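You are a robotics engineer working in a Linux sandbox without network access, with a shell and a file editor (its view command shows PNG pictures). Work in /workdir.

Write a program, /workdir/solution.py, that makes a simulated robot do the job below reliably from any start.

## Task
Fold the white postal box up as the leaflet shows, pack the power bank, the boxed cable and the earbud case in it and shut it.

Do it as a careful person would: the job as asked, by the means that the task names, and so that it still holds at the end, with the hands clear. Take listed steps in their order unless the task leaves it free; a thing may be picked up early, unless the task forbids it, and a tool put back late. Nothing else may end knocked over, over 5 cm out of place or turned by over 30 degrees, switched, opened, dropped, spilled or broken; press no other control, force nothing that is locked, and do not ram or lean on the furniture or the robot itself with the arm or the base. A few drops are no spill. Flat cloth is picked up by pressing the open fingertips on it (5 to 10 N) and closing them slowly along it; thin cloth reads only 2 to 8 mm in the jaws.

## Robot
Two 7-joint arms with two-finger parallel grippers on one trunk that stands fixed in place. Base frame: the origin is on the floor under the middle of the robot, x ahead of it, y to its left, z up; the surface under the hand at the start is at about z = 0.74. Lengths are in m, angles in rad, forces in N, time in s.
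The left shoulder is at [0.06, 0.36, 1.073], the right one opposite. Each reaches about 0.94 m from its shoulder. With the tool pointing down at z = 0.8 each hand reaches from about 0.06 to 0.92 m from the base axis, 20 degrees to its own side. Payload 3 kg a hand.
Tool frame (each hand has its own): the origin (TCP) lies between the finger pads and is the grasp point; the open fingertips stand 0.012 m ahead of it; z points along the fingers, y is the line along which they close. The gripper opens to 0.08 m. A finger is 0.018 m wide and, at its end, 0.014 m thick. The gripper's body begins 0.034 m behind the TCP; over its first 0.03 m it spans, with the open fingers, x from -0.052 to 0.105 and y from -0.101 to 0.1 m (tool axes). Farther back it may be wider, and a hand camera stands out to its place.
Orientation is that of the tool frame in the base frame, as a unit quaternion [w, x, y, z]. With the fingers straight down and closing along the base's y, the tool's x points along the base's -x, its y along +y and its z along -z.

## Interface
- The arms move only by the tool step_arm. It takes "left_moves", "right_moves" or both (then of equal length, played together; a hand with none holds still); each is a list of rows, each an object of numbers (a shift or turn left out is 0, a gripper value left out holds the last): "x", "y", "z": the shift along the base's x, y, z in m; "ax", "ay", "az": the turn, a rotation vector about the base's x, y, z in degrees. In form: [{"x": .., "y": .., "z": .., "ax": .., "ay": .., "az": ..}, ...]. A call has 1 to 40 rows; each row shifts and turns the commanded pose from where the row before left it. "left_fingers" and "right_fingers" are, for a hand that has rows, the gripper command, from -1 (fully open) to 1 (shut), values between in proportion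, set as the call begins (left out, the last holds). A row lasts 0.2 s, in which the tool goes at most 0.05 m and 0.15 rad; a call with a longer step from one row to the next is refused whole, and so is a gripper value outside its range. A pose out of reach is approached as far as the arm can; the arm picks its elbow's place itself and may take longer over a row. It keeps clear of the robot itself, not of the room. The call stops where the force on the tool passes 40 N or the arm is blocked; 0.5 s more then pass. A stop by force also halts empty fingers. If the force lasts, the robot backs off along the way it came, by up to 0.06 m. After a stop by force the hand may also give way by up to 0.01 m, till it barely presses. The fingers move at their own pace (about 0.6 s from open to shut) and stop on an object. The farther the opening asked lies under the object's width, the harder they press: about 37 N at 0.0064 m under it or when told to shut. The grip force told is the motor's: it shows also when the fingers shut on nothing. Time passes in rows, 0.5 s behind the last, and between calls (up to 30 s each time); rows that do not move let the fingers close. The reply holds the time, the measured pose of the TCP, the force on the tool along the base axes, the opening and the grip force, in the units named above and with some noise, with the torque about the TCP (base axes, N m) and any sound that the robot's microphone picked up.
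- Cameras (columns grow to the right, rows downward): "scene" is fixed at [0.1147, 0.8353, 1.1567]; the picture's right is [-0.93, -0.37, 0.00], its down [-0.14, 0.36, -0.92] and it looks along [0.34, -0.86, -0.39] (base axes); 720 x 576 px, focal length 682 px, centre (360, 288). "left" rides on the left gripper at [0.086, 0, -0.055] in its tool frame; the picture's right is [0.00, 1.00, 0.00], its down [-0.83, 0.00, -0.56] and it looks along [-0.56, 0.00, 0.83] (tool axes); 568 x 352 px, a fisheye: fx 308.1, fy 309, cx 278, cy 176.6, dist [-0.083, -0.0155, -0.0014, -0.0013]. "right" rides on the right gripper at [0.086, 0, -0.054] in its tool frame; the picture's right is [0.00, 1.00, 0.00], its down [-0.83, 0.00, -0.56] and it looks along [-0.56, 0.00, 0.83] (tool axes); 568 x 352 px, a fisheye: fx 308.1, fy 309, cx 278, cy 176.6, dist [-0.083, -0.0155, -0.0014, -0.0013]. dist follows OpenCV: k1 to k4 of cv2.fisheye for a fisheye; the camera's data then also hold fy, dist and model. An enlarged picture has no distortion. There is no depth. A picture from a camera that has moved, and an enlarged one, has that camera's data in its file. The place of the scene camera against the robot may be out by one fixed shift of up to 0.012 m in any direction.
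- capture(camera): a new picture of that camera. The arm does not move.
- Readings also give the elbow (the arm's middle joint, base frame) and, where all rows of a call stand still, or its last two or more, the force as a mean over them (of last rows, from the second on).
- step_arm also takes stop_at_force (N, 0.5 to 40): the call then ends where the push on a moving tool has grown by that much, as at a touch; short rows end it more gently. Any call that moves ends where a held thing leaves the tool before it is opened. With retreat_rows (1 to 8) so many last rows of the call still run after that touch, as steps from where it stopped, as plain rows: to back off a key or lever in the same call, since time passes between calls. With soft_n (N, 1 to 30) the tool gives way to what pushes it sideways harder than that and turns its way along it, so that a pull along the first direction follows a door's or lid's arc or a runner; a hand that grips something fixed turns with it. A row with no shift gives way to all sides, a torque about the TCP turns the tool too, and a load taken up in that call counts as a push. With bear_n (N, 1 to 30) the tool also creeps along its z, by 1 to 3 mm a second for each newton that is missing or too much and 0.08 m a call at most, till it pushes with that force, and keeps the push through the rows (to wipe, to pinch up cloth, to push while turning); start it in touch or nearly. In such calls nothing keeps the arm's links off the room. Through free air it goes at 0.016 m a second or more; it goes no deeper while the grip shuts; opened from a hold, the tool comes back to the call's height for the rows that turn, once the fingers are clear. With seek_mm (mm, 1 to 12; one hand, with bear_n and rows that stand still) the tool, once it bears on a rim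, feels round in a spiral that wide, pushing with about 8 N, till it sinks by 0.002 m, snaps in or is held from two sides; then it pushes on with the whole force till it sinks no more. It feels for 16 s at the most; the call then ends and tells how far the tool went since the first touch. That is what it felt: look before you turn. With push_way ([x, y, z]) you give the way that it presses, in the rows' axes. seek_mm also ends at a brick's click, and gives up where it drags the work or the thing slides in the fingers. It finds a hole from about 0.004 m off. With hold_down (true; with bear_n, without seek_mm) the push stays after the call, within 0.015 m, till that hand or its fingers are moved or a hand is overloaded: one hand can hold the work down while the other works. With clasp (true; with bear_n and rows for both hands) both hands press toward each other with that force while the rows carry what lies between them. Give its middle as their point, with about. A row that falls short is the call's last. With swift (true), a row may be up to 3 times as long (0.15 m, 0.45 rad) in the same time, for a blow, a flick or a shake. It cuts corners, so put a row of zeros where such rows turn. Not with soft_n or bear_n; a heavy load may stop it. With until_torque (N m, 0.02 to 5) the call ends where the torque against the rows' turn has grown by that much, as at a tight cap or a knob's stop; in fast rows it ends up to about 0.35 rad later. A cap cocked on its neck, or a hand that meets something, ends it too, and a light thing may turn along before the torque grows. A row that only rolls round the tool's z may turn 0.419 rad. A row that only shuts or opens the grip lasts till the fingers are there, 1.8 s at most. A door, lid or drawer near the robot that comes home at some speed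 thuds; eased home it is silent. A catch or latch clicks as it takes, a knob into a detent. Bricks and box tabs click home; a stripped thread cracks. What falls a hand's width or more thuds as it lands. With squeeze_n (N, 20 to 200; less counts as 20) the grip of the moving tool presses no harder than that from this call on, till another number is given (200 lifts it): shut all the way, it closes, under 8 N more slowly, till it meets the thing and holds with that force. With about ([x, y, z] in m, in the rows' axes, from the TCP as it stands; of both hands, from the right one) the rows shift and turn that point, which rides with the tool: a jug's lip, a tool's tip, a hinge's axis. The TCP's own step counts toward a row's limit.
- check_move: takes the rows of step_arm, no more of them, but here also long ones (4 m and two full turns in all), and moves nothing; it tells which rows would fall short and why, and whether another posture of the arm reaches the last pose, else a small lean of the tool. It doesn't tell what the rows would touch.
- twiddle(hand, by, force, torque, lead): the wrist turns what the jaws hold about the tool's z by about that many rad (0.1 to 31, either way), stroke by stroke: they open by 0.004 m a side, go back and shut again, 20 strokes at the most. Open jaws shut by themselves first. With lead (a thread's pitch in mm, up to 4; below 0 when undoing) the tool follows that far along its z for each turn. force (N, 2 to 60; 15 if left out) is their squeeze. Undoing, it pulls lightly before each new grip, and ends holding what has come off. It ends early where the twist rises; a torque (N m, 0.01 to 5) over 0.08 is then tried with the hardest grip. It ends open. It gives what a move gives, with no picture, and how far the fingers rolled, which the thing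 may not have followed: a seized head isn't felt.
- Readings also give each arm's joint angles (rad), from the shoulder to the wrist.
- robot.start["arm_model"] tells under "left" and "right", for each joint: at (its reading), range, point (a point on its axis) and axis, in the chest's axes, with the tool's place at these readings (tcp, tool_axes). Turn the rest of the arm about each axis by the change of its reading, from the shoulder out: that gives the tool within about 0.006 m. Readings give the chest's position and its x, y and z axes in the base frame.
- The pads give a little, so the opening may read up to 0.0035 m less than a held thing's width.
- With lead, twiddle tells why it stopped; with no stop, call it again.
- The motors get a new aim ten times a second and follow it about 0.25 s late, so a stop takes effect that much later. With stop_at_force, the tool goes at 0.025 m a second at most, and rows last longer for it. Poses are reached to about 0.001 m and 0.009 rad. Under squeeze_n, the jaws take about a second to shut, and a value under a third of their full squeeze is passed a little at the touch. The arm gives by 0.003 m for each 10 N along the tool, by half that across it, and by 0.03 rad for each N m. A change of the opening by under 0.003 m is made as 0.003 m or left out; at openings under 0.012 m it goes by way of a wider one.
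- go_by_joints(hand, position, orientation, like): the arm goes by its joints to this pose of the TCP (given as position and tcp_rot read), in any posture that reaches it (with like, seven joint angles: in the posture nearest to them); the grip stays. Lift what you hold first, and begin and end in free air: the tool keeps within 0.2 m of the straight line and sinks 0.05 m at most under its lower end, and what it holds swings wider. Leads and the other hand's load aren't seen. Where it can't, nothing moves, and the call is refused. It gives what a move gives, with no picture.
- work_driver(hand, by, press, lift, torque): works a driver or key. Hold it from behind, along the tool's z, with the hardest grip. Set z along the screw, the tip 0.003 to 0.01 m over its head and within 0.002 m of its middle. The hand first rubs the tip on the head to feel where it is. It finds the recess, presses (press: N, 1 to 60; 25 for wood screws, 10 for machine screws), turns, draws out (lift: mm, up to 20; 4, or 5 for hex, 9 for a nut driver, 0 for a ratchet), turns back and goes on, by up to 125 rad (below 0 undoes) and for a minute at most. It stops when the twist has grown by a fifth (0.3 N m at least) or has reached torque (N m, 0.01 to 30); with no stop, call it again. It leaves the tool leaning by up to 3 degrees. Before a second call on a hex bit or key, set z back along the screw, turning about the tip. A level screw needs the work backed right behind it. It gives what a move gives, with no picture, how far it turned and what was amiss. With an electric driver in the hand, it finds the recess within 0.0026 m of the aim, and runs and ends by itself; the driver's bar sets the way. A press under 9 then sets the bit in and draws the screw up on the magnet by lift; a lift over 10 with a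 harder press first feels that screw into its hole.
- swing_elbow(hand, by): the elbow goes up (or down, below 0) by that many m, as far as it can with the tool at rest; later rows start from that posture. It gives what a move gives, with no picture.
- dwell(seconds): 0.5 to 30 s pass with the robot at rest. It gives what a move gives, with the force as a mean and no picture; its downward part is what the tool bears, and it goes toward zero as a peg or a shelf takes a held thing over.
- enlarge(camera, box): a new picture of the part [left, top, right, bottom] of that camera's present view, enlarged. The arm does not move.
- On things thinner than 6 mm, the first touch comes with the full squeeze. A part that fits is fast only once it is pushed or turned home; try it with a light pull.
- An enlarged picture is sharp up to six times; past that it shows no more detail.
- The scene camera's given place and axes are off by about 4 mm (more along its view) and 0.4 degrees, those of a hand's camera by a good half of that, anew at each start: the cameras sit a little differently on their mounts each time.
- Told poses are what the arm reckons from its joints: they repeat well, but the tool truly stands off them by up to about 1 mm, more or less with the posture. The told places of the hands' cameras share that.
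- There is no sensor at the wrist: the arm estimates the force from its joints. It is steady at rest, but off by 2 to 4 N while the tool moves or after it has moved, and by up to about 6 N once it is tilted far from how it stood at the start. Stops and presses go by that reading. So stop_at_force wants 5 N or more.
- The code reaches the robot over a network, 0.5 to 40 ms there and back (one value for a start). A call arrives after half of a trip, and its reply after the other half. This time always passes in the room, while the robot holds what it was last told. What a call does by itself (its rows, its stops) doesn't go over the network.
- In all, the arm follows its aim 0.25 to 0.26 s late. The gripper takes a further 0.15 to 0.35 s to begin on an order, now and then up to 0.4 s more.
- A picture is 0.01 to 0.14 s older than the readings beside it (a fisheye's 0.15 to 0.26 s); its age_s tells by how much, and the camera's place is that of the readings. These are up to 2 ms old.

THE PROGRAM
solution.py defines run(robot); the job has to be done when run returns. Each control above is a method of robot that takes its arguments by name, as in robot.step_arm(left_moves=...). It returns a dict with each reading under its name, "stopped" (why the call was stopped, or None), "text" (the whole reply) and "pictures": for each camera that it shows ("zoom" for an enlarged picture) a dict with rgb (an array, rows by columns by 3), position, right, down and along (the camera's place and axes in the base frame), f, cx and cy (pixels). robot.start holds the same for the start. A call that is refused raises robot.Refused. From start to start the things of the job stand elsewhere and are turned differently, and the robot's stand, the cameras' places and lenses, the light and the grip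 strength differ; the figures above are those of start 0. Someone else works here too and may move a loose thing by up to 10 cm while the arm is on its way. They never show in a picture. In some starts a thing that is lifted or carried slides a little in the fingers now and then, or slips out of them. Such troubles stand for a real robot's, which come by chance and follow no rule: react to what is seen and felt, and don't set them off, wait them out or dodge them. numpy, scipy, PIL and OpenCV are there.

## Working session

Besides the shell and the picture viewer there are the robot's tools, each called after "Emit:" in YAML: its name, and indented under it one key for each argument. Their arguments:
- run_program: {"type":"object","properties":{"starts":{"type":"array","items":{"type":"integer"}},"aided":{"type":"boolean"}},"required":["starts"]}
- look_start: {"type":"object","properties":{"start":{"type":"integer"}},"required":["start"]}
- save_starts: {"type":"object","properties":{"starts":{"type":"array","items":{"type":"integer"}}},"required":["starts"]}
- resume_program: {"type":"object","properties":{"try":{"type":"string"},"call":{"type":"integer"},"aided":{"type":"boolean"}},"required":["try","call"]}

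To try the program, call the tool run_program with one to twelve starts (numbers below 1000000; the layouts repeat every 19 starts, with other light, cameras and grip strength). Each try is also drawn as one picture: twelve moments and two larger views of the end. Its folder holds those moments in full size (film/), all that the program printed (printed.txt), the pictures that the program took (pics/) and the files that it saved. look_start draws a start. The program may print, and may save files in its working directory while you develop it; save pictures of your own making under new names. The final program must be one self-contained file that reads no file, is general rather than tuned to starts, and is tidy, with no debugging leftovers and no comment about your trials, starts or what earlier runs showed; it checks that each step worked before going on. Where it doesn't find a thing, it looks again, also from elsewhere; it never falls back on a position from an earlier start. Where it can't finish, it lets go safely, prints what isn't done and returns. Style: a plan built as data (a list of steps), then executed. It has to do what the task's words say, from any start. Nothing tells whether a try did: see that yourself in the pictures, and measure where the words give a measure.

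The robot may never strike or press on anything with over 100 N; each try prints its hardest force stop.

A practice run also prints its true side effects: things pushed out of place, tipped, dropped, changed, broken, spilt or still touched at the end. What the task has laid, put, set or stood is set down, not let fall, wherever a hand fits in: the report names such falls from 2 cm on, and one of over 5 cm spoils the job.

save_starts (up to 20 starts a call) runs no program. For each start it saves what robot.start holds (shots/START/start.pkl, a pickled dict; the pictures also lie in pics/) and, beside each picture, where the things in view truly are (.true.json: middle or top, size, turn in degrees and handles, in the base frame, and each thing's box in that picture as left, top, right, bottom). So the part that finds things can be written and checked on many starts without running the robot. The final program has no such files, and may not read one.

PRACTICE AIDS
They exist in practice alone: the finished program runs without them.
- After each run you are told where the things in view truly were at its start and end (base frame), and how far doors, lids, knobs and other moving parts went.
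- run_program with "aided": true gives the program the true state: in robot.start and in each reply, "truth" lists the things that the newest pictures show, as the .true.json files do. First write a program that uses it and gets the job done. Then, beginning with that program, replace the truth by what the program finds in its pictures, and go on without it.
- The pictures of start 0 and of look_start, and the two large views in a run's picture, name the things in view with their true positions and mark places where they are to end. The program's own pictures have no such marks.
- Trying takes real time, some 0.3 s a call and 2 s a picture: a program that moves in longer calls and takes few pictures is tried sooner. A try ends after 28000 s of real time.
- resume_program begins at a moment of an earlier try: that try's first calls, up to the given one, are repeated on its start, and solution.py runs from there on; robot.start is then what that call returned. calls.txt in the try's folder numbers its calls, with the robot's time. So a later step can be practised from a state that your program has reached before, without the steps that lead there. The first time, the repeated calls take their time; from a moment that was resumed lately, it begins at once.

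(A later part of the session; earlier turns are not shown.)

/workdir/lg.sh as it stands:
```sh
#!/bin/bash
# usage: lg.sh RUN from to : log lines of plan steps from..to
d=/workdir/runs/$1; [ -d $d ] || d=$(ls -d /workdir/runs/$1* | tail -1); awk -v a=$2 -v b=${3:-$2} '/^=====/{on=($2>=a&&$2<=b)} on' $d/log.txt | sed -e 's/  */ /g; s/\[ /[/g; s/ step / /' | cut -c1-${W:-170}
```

```bash
cd /workdir && W=175 ./lg.sh 141_start47 4 | grep -v -E "ITEM|AGREE" | head -34; python3 dev/strokes.py 141
```

```text
===== 4 lift the near side call 120
121 t191 *L [3.3 28.5 80.3] F[4 -1 -1] o80 e41 j0.1 e44 j0.8
122 t194 *L [-114.9 21.8 79.8] F[1 -1 -1] o60 e27 j0.3 e44 j0.8
123 t195 *L [-114.7 23.2 13.4] F[2 -1 -2] o60 e17 j0.2 e44 j0.8
124 t197 *L [-115.2 22.6 3.1] F[-3 2 21] o60 e15 j0.3 e44 j0.8
125 t198 *L [-115.2 22.6 3.1] F[3 0 24] o60 e15 j0.3 e44 j0.8
 LOOK (126, 'right') [0.1 0.8 -0. ] fside=20/25 | x 0.3623 y 0.0594 yaw -1.44
128 t200 L [-115.5 22.5 3.1] F[2 -1 24] o60 *W [130.9 -23.5 81.8] F[0 1 -1] o50 d[1.4 0.1 -0.8] e15 j0.3 e36 j0.6
129 t202 L [-115.5 22.5 3. ] F[2 0 24] o60 *W [128.9 -23.2 5.4] F[-1 1 3] o50 e15 j0.3 e34 j0.5
130 t209 L [-115.9 22.4 3.2] F[0 1 27] o60 *W [36.2 -23.4 172.3] F[1 2 0] o50 d[1.5 0.2 -0.4] e15 j0.3 e39 j0.7
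131 t213 dwel L [-115.9 22.3 3.2] F[1 0 25] o60 e15 j0.3 e39 j0.7
132 t220 L [-115.7 22.4 3. ] F[1 0 25] o60 *W [130.4 -23.3 22. ] F[-1 0 2] o50 e15 j0.3 e35 j0.6
133 t221 L [-115.7 22.4 3. ] F[2 0 24] o60 *W [130.1 -22.8 79.4] F[0 0 0] o50 e15 j0.3 e36 j0.6
134 t222 L [-115.7 22.4 3. ] F[2 1 25] o60 *W [130.2 -117.4 79.4] F[-1 1 1] o50 e15 j0.3 e42 j0.6
135 t228 *L [0.3 330.1 169.7] F[2 0 -1] o80 e27 j0.7 e42 j0.6
136 t230 *W [1.2 -134.1 169.4] F[-1 1 -1] o80 d[1.2 0.8 -0.6] e27 j0.7 e43 j0.7
 LOOK (137, 'right') [-0.6 0.8 -0.1] fside=21/26 nside=6/9 | x 0.3608 y 0.0596 yaw -1.72
139 t234 *L [-0.5 27.7 79.6] F[2 0 0] o80 e30 j0.1 e43 j0.7
140 t236 *L [-0.1 27.5 14.6] F[4 -2 -2] o80 e32 j-0.2 e43 j0.7
141 t237 *L [0.1 28.1 5.7] F[-1 -3 25] o80 e33 j-0.2 e43 j0.7
142 t238 *L [0.1 28.1 5.7] F[2 -2 24] o80 e33 j-0.2 e43 j0.7
 LOOK (143, 'right') [-0.4 0.6 -0. ] | x 0.3609 y 0.0597 yaw -1.66
145 t240 L [0. 27.9 5.7] F[2 -2 25] o80 *W [-112. -115.1 84.1] F[1 0 1] o80 e33 j-0.2 e43 j0.3
146 t242 L [0. 27.9 5.7] F[2 -3 25] o80 *W [-111.9 -36.5 84.6] F[-1 -1 0] o80 d[0.9 -12.4 -0.3] e33 j-0.2 e38 j0.4
 PRINT the arm stopped: row 3 (row 3: the arm would meet the other arm; short by 0.013 m and 0.0 rad)
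147 t242 L [-0.1 27.9 5.7] F[2 -2 25] o80 *W [-111.7 -36.8 84.6] F[-1 -1 0] o80 e33 j-0.2 e38 j0.4
148 t243 L [-0.1 27.9 5.7] F[2 -2 27] o80 *W [-111.7 -76.7 84.2] F[0 0 0] o80 e33 j-0.2 e41 j0.3
149 t244 *L [0. 27.9 5.7] F[1 -4 27] o80 e33 j-0.2 e41 j0.3
150 t245 *L [-1.5 27.9 72.2] F[2 -1 -1] o80 d[-1.4 -0. -8.5] e31 j0.1 e41 j0.3
151 t246 *L [-1.7 68.3 72.6] F[3 -1 -2] o80 d[-0.5 0.4 -8.1] e31 j0.2 e41 j0.3
152 t249 *L [89.2 327.9 162.4] F[2 0 -2] o80 d[-0.3 -1. -8.3] e35 j0.8 e41 j0.3
153 t253 go_b *L [89.3 332.4 169.8] F[1 0 -2] o80 e67 j1.5 e41 j0.3
154 t256 *W [102.4 -127.1 171.1] F[1 0 0] o80 e67 j1.5 e52 j0.6
155 t257 go_b *W [103. -131.6 170.4] F[-1 0 -1] o80 e67 j1.5 e43 j0.9
141_start37 | 3: 12,1>1,0(0) =2/0 12,1>0,0(1) =0/0 10,1>11,10(2) =30/26 | 4: 13,4>5,0(2) =36/33
141_start41 | 3: 14,2>13,12(-1) =36/27 | 4: 12,8>6,5(0) =36/30
141_start47 | 3: 14,4>17,19(-3) =20/25 | 4: 15,8>5,4(-1) =46/34
```

```bash
cd /workdir && ls dev && wc -l dev/core.py dev/eyes.py dev/fold.py && cat mkd.sh mk.sh && cat dev/fold.py
```

```text
core.py
core_old.py
core_v10.py
core_v11.py
core_v12.py
core_v7.py
core_v8.py
core_v9.py
dbg.py
e1.py
e10.py
e11.py
e12.py
e13.py
e14.py
e15.py
e16.py
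e17.py
e18.py
e19.py
e2.py
e20.py
e21.py
e22.py
e23.py
e24.py
e25.py
e3.py
e4.py
e5.py
e6.py
e7.py
e8.py
e9.py
ears.py
ed.py
emu.py
eyes.py
eyes_new.py
eyes_v11.py
eyes_v12.py
eyes_v3.py
eyes_v4.py
eyes_v7.py
eyes_v8.py
eyes_v9.py
fold.py
fold_old.py
fold_onehand.py
fold_v10.py
fold_v11.py
fold_v12.py
fold_v2.py
fold_v3.py
fold_v4.py
fold_v5.py
fold_v6.py
fold_v7.py
fold_v8.py
fold_v9.py
front.py
front2.py
g1.py
g2.py
itemtest.py
k1.py
kin.py
kin2.py
lay.py
lib0.py
log.py
log_v12.py
masks.py
mont.py
o1.py
o2.py
pinch.py
piv.py
post.py
redo.py
redo2.py
redo3.py
s1.py
show.py
strokes.py
t2.py
t3.py
t4.py
tab.py
tr.py
v1.py
v2.py
v3.py
vis0.py
vt.py
x1.py
x10.py
x11.py
x12.py
x13.py
x2.py
x3.py
x4.py
x5.py
x6.py
x7.py
x8.py
x9.py
zoom.py
  157 dev/core.py
  286 dev/eyes.py
  941 dev/fold.py
 1384 total
#!/bin/bash
# usage: mkd.sh "python dict args for CFG" [extra files]
cd /workdir; c="$1"; shift; cat dev/core.py dev/eyes.py dev/fold.py dev/dbg.py dev/log.py "$@" > solution.py; echo "CFG.update($c)" >> solution.py; python3 -m py_compile solution.py
#!/bin/bash
cd /workdir; cat "$@" > solution.py; python3 -m py_compile solution.py


# ---------------------------------------------------------------- the job

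FINGER = 14                     # a fingertip's thickness
SAFE = 80                       # the fingertips travel at this height
LOW = 34                        # and at this one close to a shoulder
PUSHES = (15, 13, 11)           # the forces in N against a flap's edge that are tried to lift it by friction
HOLD = 26                       # the force that holds the box down meanwhile
GRIP = 6                        # an item is held with the fingertips this far over its bottom
FRONT = (45, 6.9, 43.5)         # front wall, wall top and inner wall
LOCKED = {"front wall": 89.5, "wall top": 82, "inner wall": 97,
          **{word + name: 90 for word in SIDES.values() for name in ("side", "front ear")}}
ANY_ANGLE = range(124)
BERTHS = {                      # where each item's middle is to lie, and how far behind that it is gripped
    "earbud case": (0, -27, 0), "power bank": (-49, 3, 18), "boxed cable": (49, 3, 18),
}
ROOM = Frame(0, 0, 0)
OWN_SIDE = dict(zip(HANDS, (1, -1)))
OTHER = dict(zip(HANDS, HANDS[::-1]))

# What a stretch of work needs, in the box's axes: the rectangles that have to be free of items,
# how far toward the robot it needs the table, and the outermost points that each wrist is taken to.
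Work = namedtuple("Work", "room bed lid_wrist front_wrist")
ON_FRONT = Work([(-195, 195, -250, 375), (-90, 90, -315, 0)], -168, [(0, 55)], [(-150, -150), (167, -88)])
ON_BACK = Work([(-195, 195, -130, 375)], -125, [], [(165, 88), (110, 156)])
ON_LID = Work(ON_BACK.room, -168, [(-65, 372), (106, 317), (49, 21)], [(49, 21), (0, 102)])


def from_shoulder(hand, places):
    return np.linalg.norm(places - np.multiply(SHOULDER, (1, OWN_SIDE[hand])), axis=-1)


def chain(lengths, angles):
    """The end of a row of panels folded by `angles`: how far out, how high, and its slope."""
    slopes = np.cumsum(angles)
    return np.dot(lengths, cos(slopes)), np.dot(lengths, sin(slopes)), slopes[-1]


def patch(polygons, margin=0):
    """The cells of GRID within `margin` mm of these polygons."""
    free = np.ones(GRID.shape[:2], np.uint8)
    for polygon in polygons:
        cv2.fillPoly(free, [cells(polygon)], 0)
    return cv2.distanceTransform(free, cv2.DIST_L2, 5) * CELL * 1000 <= margin


def rectangle(frame, left, right, front, back):
    return frame.world([(left, front, 0), (right, front, 0), (right, back, 0), (left, back, 0)])


def footprint(state, margin):
    return patch([rim for rim, _ in folded(state).values()], margin)


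def require(condition, complaint):
    if not condition:
        raise Failed(complaint)


class Flap:
    """A flap's place, and how the outer finger's pad meets its edge."""

    def __init__(self, box, hinge, out, yaw, aside, width=80):
        """The wrist leans `aside` degrees toward the camera, so that one corner of the pad is the lowest."""
        self.box, self.hinge, self.out = box, np.array(hinge), np.array(out)
        self.yaw, self.aside, self.width = yaw, aside, width
        self.outward = box.axes @ [*out, 0]

    def pose(self, along, up, tilt=2.5):
        """The tool's pose with the pad's corner that far out from the hinge and that high.
        The wrist is tilted a little away from the flap, so that this corner bites into its edge."""
        camera = -np.array([cos(self.yaw), sin(self.yaw)])
        part = self.width / 2 * self.out + 8.5 * np.sign(self.aside) * camera
        lean = self.aside * camera + tilt * self.out
        return self.box.pose((*(self.hinge + along * self.out), up), self.yaw, lean, part)

    def corner(self, pose):
        """How far out and how high the pad's corner is with the tool at `pose`."""
        place, rot = self.pose(0, 0)
        point = self.box.local(pose[0] + pose[1] @ rot.T @ (self.box.world((*self.hinge, 0)) - place))
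        return (point[:2] - self.hinge) @ self.out, point[2]


class Job:
    def __init__(self, robot):
        self.robot, self.arms = robot, Arms(robot)
        self.state = dict.fromkeys([*PLACE, *PANELS, *MOUNTS["left"], *MOUNTS["right"]], 0.0)
        self.unsure = {}            # panels moved since the last look, and the angles that they may stand at
        self.items = {}             # where each item was last seen
        self.holds = {}             # where each hand holds the box down
        self.load = None            # how to put back the item that is being carried
        self.postures = ELBOW_OUT, ELBOW_OUT        # of the arms at the lid's end and at the front
        self.table = self.within = self.target = self.room = None
        self.attempt = 0

    @property
    def box(self):
        return placed(self.state)

    # ------------------------------------------------------------ getting about

    def go(self, hand, poses, **options):
        self.holds.pop(hand, None)
        self.arms.move({hand: poses}, **options)

    def insist(self, hand, pose, **options):
        """Goes on to the pose although the card, slipping between the fingers, ends the move early."""
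        for _ in range(20):
            with suppress(Slipped):
                return self.go(hand, [pose], **options)
        raise Failed("the hand doesn't get on")

    def wait(self, seconds):
        """Gives a crease time to take its set, more of it at each attempt."""
        self.arms.wait(min(seconds * (1 + self.attempt), 30))

    def raised(self, pose, height):
        return np.array([*pose[0][:2], max(pose[0][2], TABLE_Z + (height + TIP) / 1000)]), pose[1]

    def rise(self, hand, height=SAFE, **options):
        shift = off_shoulder(self.arms.aim[hand][0])
        if np.linalg.norm(shift) > 0.005:
            place, rot = self.raised(self.arms.aim[hand], LOW)
            self.insist(hand, (place, rot), **options)
            self.insist(hand, (place + shift, rot), **options)
        above = self.raised(self.arms.aim[hand], height)
        if above[0][2] > self.arms.aim[hand][0][2] + 0.002:
            self.insist(hand, above, **options)

    def in_lane(self, pose, y):
        """The same pose at travelling height in the lane at y, off the other hand."""
        x, _, z = self.box.local(pose[0])
        return self.raised((self.box.world((x, y, z)), pose[1]), SAFE)

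    def leave(self, hand, lane):
        self.rise(hand)
        self.go(hand, [self.in_lane(self.arms.aim[hand], lane)])

    def park(self, hand, y, yaw, posture=ELBOW_OUT):
        """Takes the hand aside and gives its arm a fresh posture there."""
        pose = placed({**self.target, "x": max(self.target["x"], 0.46)}).pose((0, y, max(170, self.height("floor") + 45)), yaw)
        with suppress(Failed):
            self.rise(hand)
            self.go(hand, [(pose[0], self.arms.aim[hand][1])], jaws={hand: 80})
        require(self.arms.pose(hand)[0][2] > TABLE_Z + SAFE / 1000, "the hand doesn't come clear of the box")
        self.arms.by_joints(hand, pose, posture, -abs(yaw))

    def freshen(self, *postures):
        self.postures = postures or self.postures
        for hand in HANDS:
            with suppress(Failed):
                self.rise(hand, pace=15)
        self.park(self.box.lid_hand, 330, -90, self.postures[0])
        self.park(self.box.front_hand, -135, 90, self.postures[1])

    def press(self, hand, spot, yaw, lean, force, width=80):
        """Brings the fingertips down on the flat card, till they press straight down with that force."""
        def at(height):
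            return self.box.pose((*spot, height), yaw, lean)

        hop = 14 if np.linalg.norm(self.arms.aim[hand][0] - at(0)[0]) < 0.03 else SAFE
        self.rise(hand, hop)
        self.go(hand, [at(hop)], jaws={hand: width})
        self.go(hand, [at(14)], pace=25)
        free = self.arms.force(hand) * [1, 1, 0]
        self.go(hand, [at(2 * HALF - 0.2 * force)], pace=4, rest=1)
        for _ in range(3):
            lack = [0, 0, force] - (self.arms.force(hand) - free)
            if np.abs(lack).max() < 3:
                break
            place, rot = self.arms.aim[hand]
            self.go(hand, [(place - lack * [0.0003, 0.0003, 0.00025], rot)], pace=3, rest=1)

    def hold(self, hand, spot, yaw, lean, force, width=80):
        """One hand holds the box down there, and the other looks where the box lies then."""
        if self.holds.get(hand) != (spot, yaw, lean):
            self.stand_back(OTHER[hand])
            self.press(hand, spot, yaw, lean, force, width)
            self.look(OTHER[hand])
            off = self.arms.pose(hand)[0] - self.box.pose((*spot, 0), yaw, lean)[0]
            require(np.linalg.norm(off[:2]) < 0.008, "the box has moved")
            self.holds[hand] = spot, yaw, lean

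    def let_go(self):
        """Puts back what is carried, and takes the hands off the box and apart, the higher one first."""
        if self.load and self.in_jaws(*self.load[:2]):
            with suppress(Failed):
                self.put(*self.load)
        self.load = None
        for hand in sorted(HANDS, key=lambda hand: -self.arms.pose(hand)[0][2]):
            self.arms.aim[hand], opening = self.arms.pose(hand), self.arms.opening(hand)
            with suppress(Failed):
                if opening > 3:
                    self.insist(hand, self.arms.aim[hand], jaws={hand: 80 if self.unsure else min(opening + 7, 80)}, squeeze_n=200)
                self.rise(hand, pace=15)
                place, rot = self.arms.aim[hand]
                place = place + [0, 0.04 * OWN_SIDE[hand], 0]
                self.insist(hand, (place + off_shoulder(place), rot))

    # ------------------------------------------------------------ looking

    def picture(self, hand):
        own, other, jaw = self.arms.pose(hand), self.arms.pose(OTHER[hand]), self.arms.opening(hand) / 2
        hidden = [block(other, (-36, 36), (-104, 104), (-125, -32)), block(other, (-55, 55), (-55, 55), (-300, -50))]
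        hidden += [block(own, (-11, 11), (max(jaw - 2, 30) * side, 66 * side), (-30, 13)) for side in SIDES]
        return Picture(hand, self.robot.capture(camera=hand)["pictures"][hand], self.state, hidden)

    def stand_back(self, hand, view=None):
        """Takes the hand to where it sees the box from its own end and is out of the other's way."""
        view = view or (self.box.pose((0, -135, 170), 90) if hand == self.box.front_hand else self.box.pose((0, 330, 170), -90))
        (place, rot), view = self.arms.aim[hand], (view[0] + off_shoulder(view[0]), view[1])
        if np.linalg.norm(place - view[0]) > 0.01 or np.abs(rot - view[1]).max() > 0.05:
            self.go(hand, [self.raised((place, rot), SAFE), (view[0], rot), view], jaws={hand: 80}, rest=1)
            self.arms.reckon(hand)

    def believe(self, guess, pictures):
        """Measures where the box lies and how the panels stand that were moved, if the pictures bear that out."""
        hidden = self.holds and "front wall" in self.unsure     # too little else shows beside the holding hand
        state = measured(guess, pictures, self.unsure, {} if hidden else PLACE)
        on_edge, on_card, on_table = sum(picture.agreement(state) for picture in pictures) / len(pictures)
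        require(on_edge > 50 and on_table < 0.08 * on_card, "the box doesn't lie as expected")
        self.state, self.unsure = state, {}

    def views(self, *hands):
        for hand in hands:
            self.stand_back(hand)
        return list(map(self.picture, hands))

    def look(self, *hands):
        self.believe(self.state, self.views(*hands))

    def look_over_lid(self):
        """Looks from above the lid, whose raised flap would hide it from farther back."""
        self.stand_back(self.box.lid_hand, self.box.pose((0, 220, 190), -90, (0, -15)))
        self.believe(self.state, [self.picture(self.box.lid_hand)])

    def find_box_again(self, pictures):
        found = find_box(self.state, pictures, self.state["yaw"] + steps(-45, 45, 3), self.table, 0.16)
        guesses = [measured(guess, pictures, self.unsure, PLACE) for guess in (self.state, found)]
        self.believe(max(guesses, key=lambda state: likeness(state, pictures)), pictures)

    def height(self, name):
        """How high the panel and what hangs on it reach over the flat card."""
        faces = folded(self.state)
        top = max(faces[panel][0][:, 2].max() for panel in hanging_on(name) if "ear" not in panel.split())
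        return 1000 * (top - TABLE_Z) - HALF

    def overview(self):
        """Pictures of the whole table from high above; each attempt takes them from elsewhere."""
        pictures, y = [], 200 + 50 * (self.attempt % 3)
        self.holds.clear()
        self.arms.move({hand: [self.raised(self.arms.aim[hand], 350)] for hand in HANDS}, jaws=dict.fromkeys(HANDS, 80))
        for x, lean in ((470, 0), (410, 22)):
            self.arms.move({hand: [ROOM.pose((x, y * side, 390), 0, (lean, 0))] for hand, side in OWN_SIDE.items()}, rest=1)
            pictures += map(self.picture, HANDS)
        return pictures

    def find_items(self, pictures):
        """Notes where the pictures show the items, and returns the names of those that they don't."""
        lost = []
        for name in ITEMS:
            places = [place for picture in pictures for place in [find_item(self.state, picture, name, self.within)] if place]
            if places:
                self.items[name] = min(places, key=lambda place: place.doubt)
            else:
                lost.append(name)
        return lost

    def survey(self):
        """Finds the blank, the table's free top and the items, and learns from the blank how the cameras sit."""
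        pictures = self.overview()
        for hand, side in OWN_SIDE.items():
< truncated lines 393-764 >
...15)
        self.check_angle(hand, name, 78)

    def lift_front(self):
        hand = self.box.front_hand
        for push in self.strokes("front wall", 10):
            self.hold(self.box.lid_hand, (0, 45), -90, (0, 4), HOLD)
            flap = Flap(self.box, (-18, -76.6), (0, -1), 180, 22, 60)
            self.unsure["inner wall"] = range(60)
            self.lift_flap(hand, flap, [chain(FRONT, (0, a, min(a, 16))) for a in steps(0, 28, 1.6)], push)
            self.look(hand)

    def raise_front(self):
        hand = self.box.front_hand

        def behind(angles, inset, tilt):
            along, up, slope = chain(FRONT, angles)
            steep = max(slope, 90 - tilt)
            along += HALF * sin(slope) - inset * cos(slope) - 9 * cos(steep)
            up += HALF - HALF * cos(slope) - inset * sin(slope) - 9 * sin(steep)
            return flap.pose(along, max(up, FINGER * sin(tilt)), tilt)

        self.lift_front()
        self.hold(self.box.lid_hand, (0, 45), -90, (0, 4), HOLD)
        flap = Flap(self.box, (0, -76.6), (0, -1), 0, 0, 45)
        self.unsure.update({"front wall": range(70), "inner wall": range(44)})
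        self.go(hand, [flap.pose(103, SAFE, 6)], jaws={hand: 45})
        self.go(hand, [flap.pose(103, 10, 6)], pace=20)
        self.go(hand, [flap.pose(101, 1.5, 6)], pace=3)
        self.go(hand, [behind((0, 6, 5), 5, 6), behind((1, 11, 9), 6, 6), behind((3, 16, 14), 5, 12), behind((9, 19, 16), 3, 22),
                       behind((20, 19, 16), 1, 32), *(behind((a, 18, 15), 0, 35) for a in steps(28, 68, 8))], pace=6, spin=5)
        self.wait(4)
        self.go(hand, [behind((a, 10, 5), -3, 35) for a in (60, 40, 20)], pace=15)
        self.look(hand)
        require(self.height("front wall") >= 53, "the front wall doesn't stay raised")

    def roll_front(self):
        if self.state["wall top"]:
            return
        if self.state["front wall"] < 80:
            self.press(self.box.lid_hand, (0, 62), -90, (0, 4), HOLD)
            self.unsure.update({"front wall": range(10, 94), "inner wall": range(184)})
            self.tip_inner_wall()
            self.curl_inner_wall()
        else:
            self.go(self.box.front_hand, [self.inner_tip(-43, z, 0, 60) for z in (SAFE, 12)], pace=15, jaws={self.box.front_hand: 60})
        self.lock_front()

    def inner_tip(self, y, z, tilt, width):
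        """The front hand's pose with the inner fingertip there and the wrist tilted away from the box."""
        return self.box.pose((0, y, z), 0, (0, -tilt), (0, width / 2))

    def slide(self, *stations):
        for y, z, tilt, width in stations:
            self.insist(self.box.front_hand, self.inner_tip(y, z, tilt, width), pace=3, spin=3, jaws={self.box.front_hand: width})

    def tip_inner_wall(self):
        """The inner finger pushes the front upright and tips the inner wall over the ears. Where the
        inner wall already hangs over that far, it is the outer finger that pushes."""
        hand, rest = self.box.front_hand, self.state["front wall"] + self.state["inner wall"]
        bent = max(rest - 77, 0) / 2

        def behind(wall, gap=0):
            along, up, slope = chain((*FRONT[:2], 14), (wall, 6 + bent, 24 + bent))
            off = HALF + gap + FINGER * max(0, sin(slope + 35))
            return self.inner_tip(-76.6 - along - off * sin(slope), max(HALF + up - off * cos(slope), 37), 35, 42)

        if rest < 128:
            path, width = [behind(30, 14), *map(behind, steps(36, 88, 6))], 42
        else:
            path, width = [self.inner_tip(y, z, 45, 80) for y, z in ((-86, 114), (-52, 80), (-26, 88))], 80
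        self.go(hand, [self.in_lane(self.raised(path[0], 150), -200), self.in_lane(path[0], -200)], jaws={hand: width})
        self.go(hand, path[:1], pace=20)
        self.go(hand, path[1:], pace=7)
        self.slide(*([(-62, 62, 35, 42), (-56, 57, 35, 42)] if width == 42 else [(-40, 76, 45, 60)]))

    def curl_inner_wall(self):
        """The hand slides down over the wall, the inner finger close to its top so that both creases there give."""
        self.slide((-45, 54, 35, 42), (-60, 55, 35, 34), (-59, 44, 32, 31), (-54, 35, 26, 31))
        self.go(self.box.lid_hand, [self.box.pose((0, y, z), -90, (0, 4)) for y, z in ((62, 16), (100, 30), (190, SAFE))], pace=15)
        self.slide((-50, 22, 8, 29), (-49.5, 11, -10, 29))

    def lock_front(self):
        """Squeezes the double wall at its foot, so that the tabs slide along the floor without
        jamming, and pushes it down till they click into their slots; if need be, again from higher up."""
        hand, self.arms.sounds = self.box.front_hand, ""
        self.slide((-44, 4, -8, 35), *((width - 80.5, 4, -5, width) for width in (27, 20, 13, 7)))
        for z, lean, width in ((4, 2, 7), (-3, 2, 7), (-9, 2, 7), (-9, -2, 7), (6, 0, 15), (15, 0, 15),
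                               (14, 2, 6), (3, 2, 6), (-4, 2, 6), (-9, 2, 6), (-9, 5, 6), (-9, -2, 6)):
            if "click" not in self.arms.sounds:
                with suppress(Failed):
                    self.insist(hand, self.box.pose((0, -73.2 - 0.7 * lean, z), 0, (5, lean)), pace=2, spin=3, jaws={hand: width})
        require("click" in self.arms.sounds, "the tabs haven't clicked home")
        self.state, self.unsure = {**self.state, **LOCKED}, {}
        self.arms.grip(hand, 20)
        self.look(hand)

    def lift_wing(self, side):
        hand, name = self.box.lid_hand, SIDES[side] + "wing"
        for push in self.strokes(name, 7):
            self.hold(self.box.front_hand, (0, 178), 90, (0, -20), HOLD, 70)
            flap = Flap(self.box, (97 * side, 226), (side, 0), -90, 22)
            self.unsure[name] = ANY_ANGLE
            self.go(hand, [self.in_lane(flap.pose(43, SAFE), 290)])
            self.lift_flap(hand, flap, [chain([37], [a]) for a in steps(0, 60, 2.5)], push)
            self.leave(hand, 290)
            self.look(hand)

    def fold_wing(self, side):
        hand, name = self.box.lid_hand, SIDES[side] + "wing"
        self.lift_wing(side)
        self.hold(self.box.front_hand, (0, 178), 90, (0, -20), HOLD, 70)
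        flap = Flap(self.box, (97 * side, 228), (side, 0), -90, 22)
        self.unsure[name] = ANY_ANGLE
        self.go(hand, [self.in_lane(flap.pose(45, SAFE), 290)])
        self.push_flap(hand, flap, 37, 160, 10)
        self.leave(hand, 290)
        self.check_angle(hand, name, 86)

    def lift_lid_flap(self):
        hand = self.box.lid_hand
        for push in self.strokes("lid flap", 7):
            self.hold(self.box.front_hand, (-12, 170), 0, (-20, 0), HOLD, 70)
            flap = Flap(self.box, (20, 264.6), (0, 1), -180, 22, 60)
            self.unsure["lid flap"] = range(50)
            self.go(hand, [self.in_lane(flap.pose(43, 150), 340)])
            self.lift_flap(hand, flap, [chain([37], [a]) for a in steps(0, 60, 2.5)], push)
            self.leave(hand, 340)
            self.look(hand)

    def fold_lid_flap(self):
        """The flap is left well short of upright: springing out against the wall, it will keep the lid shut."""
        hand = self.box.lid_hand
        if self.state["lid flap"] >= 57:
            return
        self.lift_lid_flap()
        self.hold(self.box.front_hand, (-12, 170), 0, (-20, 0), HOLD, 70)
        flap = Flap(self.box, (22, 264.6), (0, 1), -180, 22, 60)
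        self.unsure["lid flap"] = ANY_ANGLE
        self.go(hand, [self.in_lane(flap.pose(45, 150), 340)])
        self.push_flap(hand, flap, 37, min(138 + 8 * self.attempt, 160), 0)
        self.leave(hand, 340)
        self.park(self.box.front_hand, -135, 90)
        self.state["lid flap"] = 65
        self.look_over_lid()
        require(self.state["lid flap"] >= 57, "the lid's flap stands at only %.0f degrees" % self.state["lid flap"])

    # ------------------------------------------------------------ shutting

    def lid_slope(self):
        return self.state["back wall"] + self.state["lid"]

    def shut(self):
        if self.lid_slope() < 175:
            self.freshen()
            self.look(self.box.front_hand)
            if self.lid_slope() < 150:
                self.steady_front()
            self.park(self.box.lid_hand, 330, -180)
            self.unsure.update({"back wall": range(94), "lid": range(98)})
            self.swing_lid(*self.raise_back())
            self.tuck_flap()
            self.rise(self.box.lid_hand, 230, pace=10)
            self.state["lid flap"] = 86
            self.look(self.box.front_hand)
        require(self.lid_slope() >= 175, "the lid doesn't stay shut")
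        self.freshen()

    def steady_front(self):
        """The front hand bears on the front wall's top, leaning well back to let the lid's flap pass."""
        hand = self.box.front_hand
        self.go(hand, [self.box.pose((0, -78, z), 90, (0, -41)) for z in (SAFE, 56)], jaws={hand: 80})
        self.go(hand, [self.box.pose((0, -76.5, 40), 90, (0, -41))], pace=3)
        self.look_over_lid()

    def raise_back(self):
        """Lifts the lid by its flap and keeps it straight, so that it is the back wall's crease that gives.
        Returns the angles that the wall and the lid are left at."""
        hand, wall, lid = self.box.lid_hand, self.state["back wall"], self.state["lid"]

        def on_flap(wall, lid, out=20):
            along, up, slope = chain((45, 143, out), (wall, lid, 68 - wall / 7))
            return self.box.pose((0, 76.6 + along, HALF + up), -180, (0, 90 - slope))

        if wall > 18:
            return wall, lid
        self.go(hand, [self.raised(on_flap(wall, lid, 60), 130), on_flap(wall, lid, 60)], jaws={hand: 24})
        self.go(hand, [on_flap(wall, lid)], pace=10)
        self.insist(hand, on_flap(wall, lid), jaws={hand: 0}, squeeze_n=20, rest=6)
        require(self.arms.opening(hand) > 0.5, "the lid's flap isn't in the jaws")
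        self.go(hand, [on_flap(a, lid + min(a, 10)) for a in steps(wall, 58, 3)], pace=8, spin=4)
        self.arms.wait(6)
        self.go(hand, [on_flap(a, lid + a / 7) for a in steps(55, 27, 7)], pace=12, spin=4)
        self.insist(hand, self.arms.aim[hand], jaws={hand: 40}, squeeze_n=200)
        self.go(hand, [on_flap(27, lid + 4, 60)], pace=15)
        return 25, lid

    def swing_lid(self, wall, lid):
        """The outer finger swings the lid over till the wings are in, then slides back behind the back wall,
        which leaves the lid under the inner finger."""
        hand, flap = self.box.lid_hand, Flap(self.box, (0, 76.6), (0, 1), -180, 0)

        def behind(wall, lid, inset, tilt, gap=0):
            along, up, slope = chain((45, 143), (wall, lid))
            steep = max(slope, 90 - tilt)
            return flap.pose(along - inset * cos(steep) + (HALF + gap) * sin(steep),
                             HALF + up - inset * sin(steep) - (HALF + gap) * cos(steep), tilt)

        start = behind(wall, lid, 11, 38, 22)
        self.go(hand, [self.raised(self.arms.aim[hand], 230), self.raised(start, 230), start], jaws={hand: 80})
        path = [behind(wall, lid, 11, 38)]
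        path += [behind(a, 5 + a / 5, 11 + a / 15, 35) for a in steps(24, 90, 6) if 5 + 1.2 * a > wall + lid]
        path += [behind(90, a, 17, a + 2) for a in steps(32, 44, 6) if a == 44 or a + 90 > wall + lid]
        path += [behind(90, 45, 80, 47, 2), behind(90, 45, 143, 47, 2)]
        self.go(hand, [*path, flap.pose(11, 48, 47), flap.pose(10, 39, 48), flap.pose(1.4, 39, 48)], pace=8, spin=4)

    def tuck_flap(self):
        """The sides of the front hand's fingers lead the flap's edge in over the front wall, and the lid is pressed home."""
        hand, other = self.box.front_hand, self.box.lid_hand
        brace = Flap(self.box, (0, 76.6), (0, 1), -180, 0)

        def edge(y, z):
            return self.box.pose((0, y, z), 90, (0, -22), (0, 8.5))

        self.go(hand, [self.box.pose((0, y, 56), 90, (0, -41)) for y in (-84, -125)], pace=10)
        self.go(other, [brace.pose(1.4, 35, 28)], pace=4, spin=3)
        self.go(hand, [edge(-108, 66)], pace=10)
        self.go(hand, [edge(-88, 65), edge(-76, 59), edge(-61, 56)], pace=3)
        self.arms.move({hand: [edge(-62, 56), edge(-66, 56)], other: [brace.pose(1.4, 33, 18)]}, pace=1.5, spin=2)
        self.go(hand, [edge(-90, 60)], pace=10)
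        with suppress(Failed):
            self.go(hand, [edge(-105, 72)], pace=10)
        self.go(other, [brace.pose(1.4, 34, 9)], pace=2, spin=2)
        self.wait(10)


# ---------------------------------------------------------------- the plan

PLAN = [
    ("find the things", Job.survey),
    ("make room for the work on the front", Job.make_room, ON_FRONT),
    ("lay the blank square", Job.square_up, 7),
    ("lift the far side", Job.lift_side, 1),
    ("lift the near side", Job.lift_side, -1),
    ("fold the far side up", Job.fold_side, 1),
    ("fold the near side up", Job.fold_side, -1),
    ("raise the elbow at the front", Job.freshen, ELBOW_OUT, ELBOW_UP),
    ("lay the blank square again", Job.square_up, 12),
    ("fold the far front ear in", Job.fold_ear, 1, -1),
    ("fold the near front ear in", Job.fold_ear, -1, -1),
    ("lift the front", Job.lift_front),
    ("raise the front wall", Job.raise_front),
    ("roll the inner wall in", Job.roll_front),
    ("make room for the work on the back", Job.make_room, ON_BACK),
    ("lay the box square", Job.square_up, 25),
    ("fold the far back ear in", Job.fold_ear, 1, 1),
    ("fold the near back ear in", Job.fold_ear, -1, 1),
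    ("make room for the work on the lid", Job.make_room, ON_LID),
    ("lay the box square again", Job.square_up, 20),
    ("turn both elbows out", Job.freshen, ELBOW_OUT, ELBOW_OUT),
    ("lift the far wing", Job.lift_wing, 1),
    ("fold the far wing up", Job.fold_wing, 1),
    ("raise the elbow at the lid", Job.freshen, ELBOW_UP, ELBOW_OUT),
    ("lift the near wing", Job.lift_wing, -1),
    ("fold the near wing up", Job.fold_wing, -1),
    ("turn both elbows out again", Job.freshen, ELBOW_OUT, ELBOW_OUT),
    ("lift the lid's flap", Job.lift_lid_flap),
    ("fold the lid's flap up", Job.fold_lid_flap),
    *(("pack the " + name, Job.pack, name) for name in ITEMS),
    ("shut the lid", Job.shut),
]
TRIES = 6


def carry_out(job, move, arguments):
    """Does one step; after a mishap it takes stock and tries again. Tells whether the step worked."""
    for job.attempt in range(TRIES):
        try:
            if job.attempt:
                job.take_stock()
            move(job, *arguments)
            return True
        except (Failed, job.robot.Refused) as trouble:
            print("  %s" % trouble)
    return False


def run(robot):
    job = Job(robot)
    for number, (title, move, *arguments) in enumerate(PLAN):
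        print(title)
        if not carry_out(job, move, arguments):
            with suppress(Failed, robot.Refused):
                job.let_go()
            print("Not done: " + "; ".join(step[0] for step in PLAN[number:]))
            return
    print("The box is packed and shut.")
```

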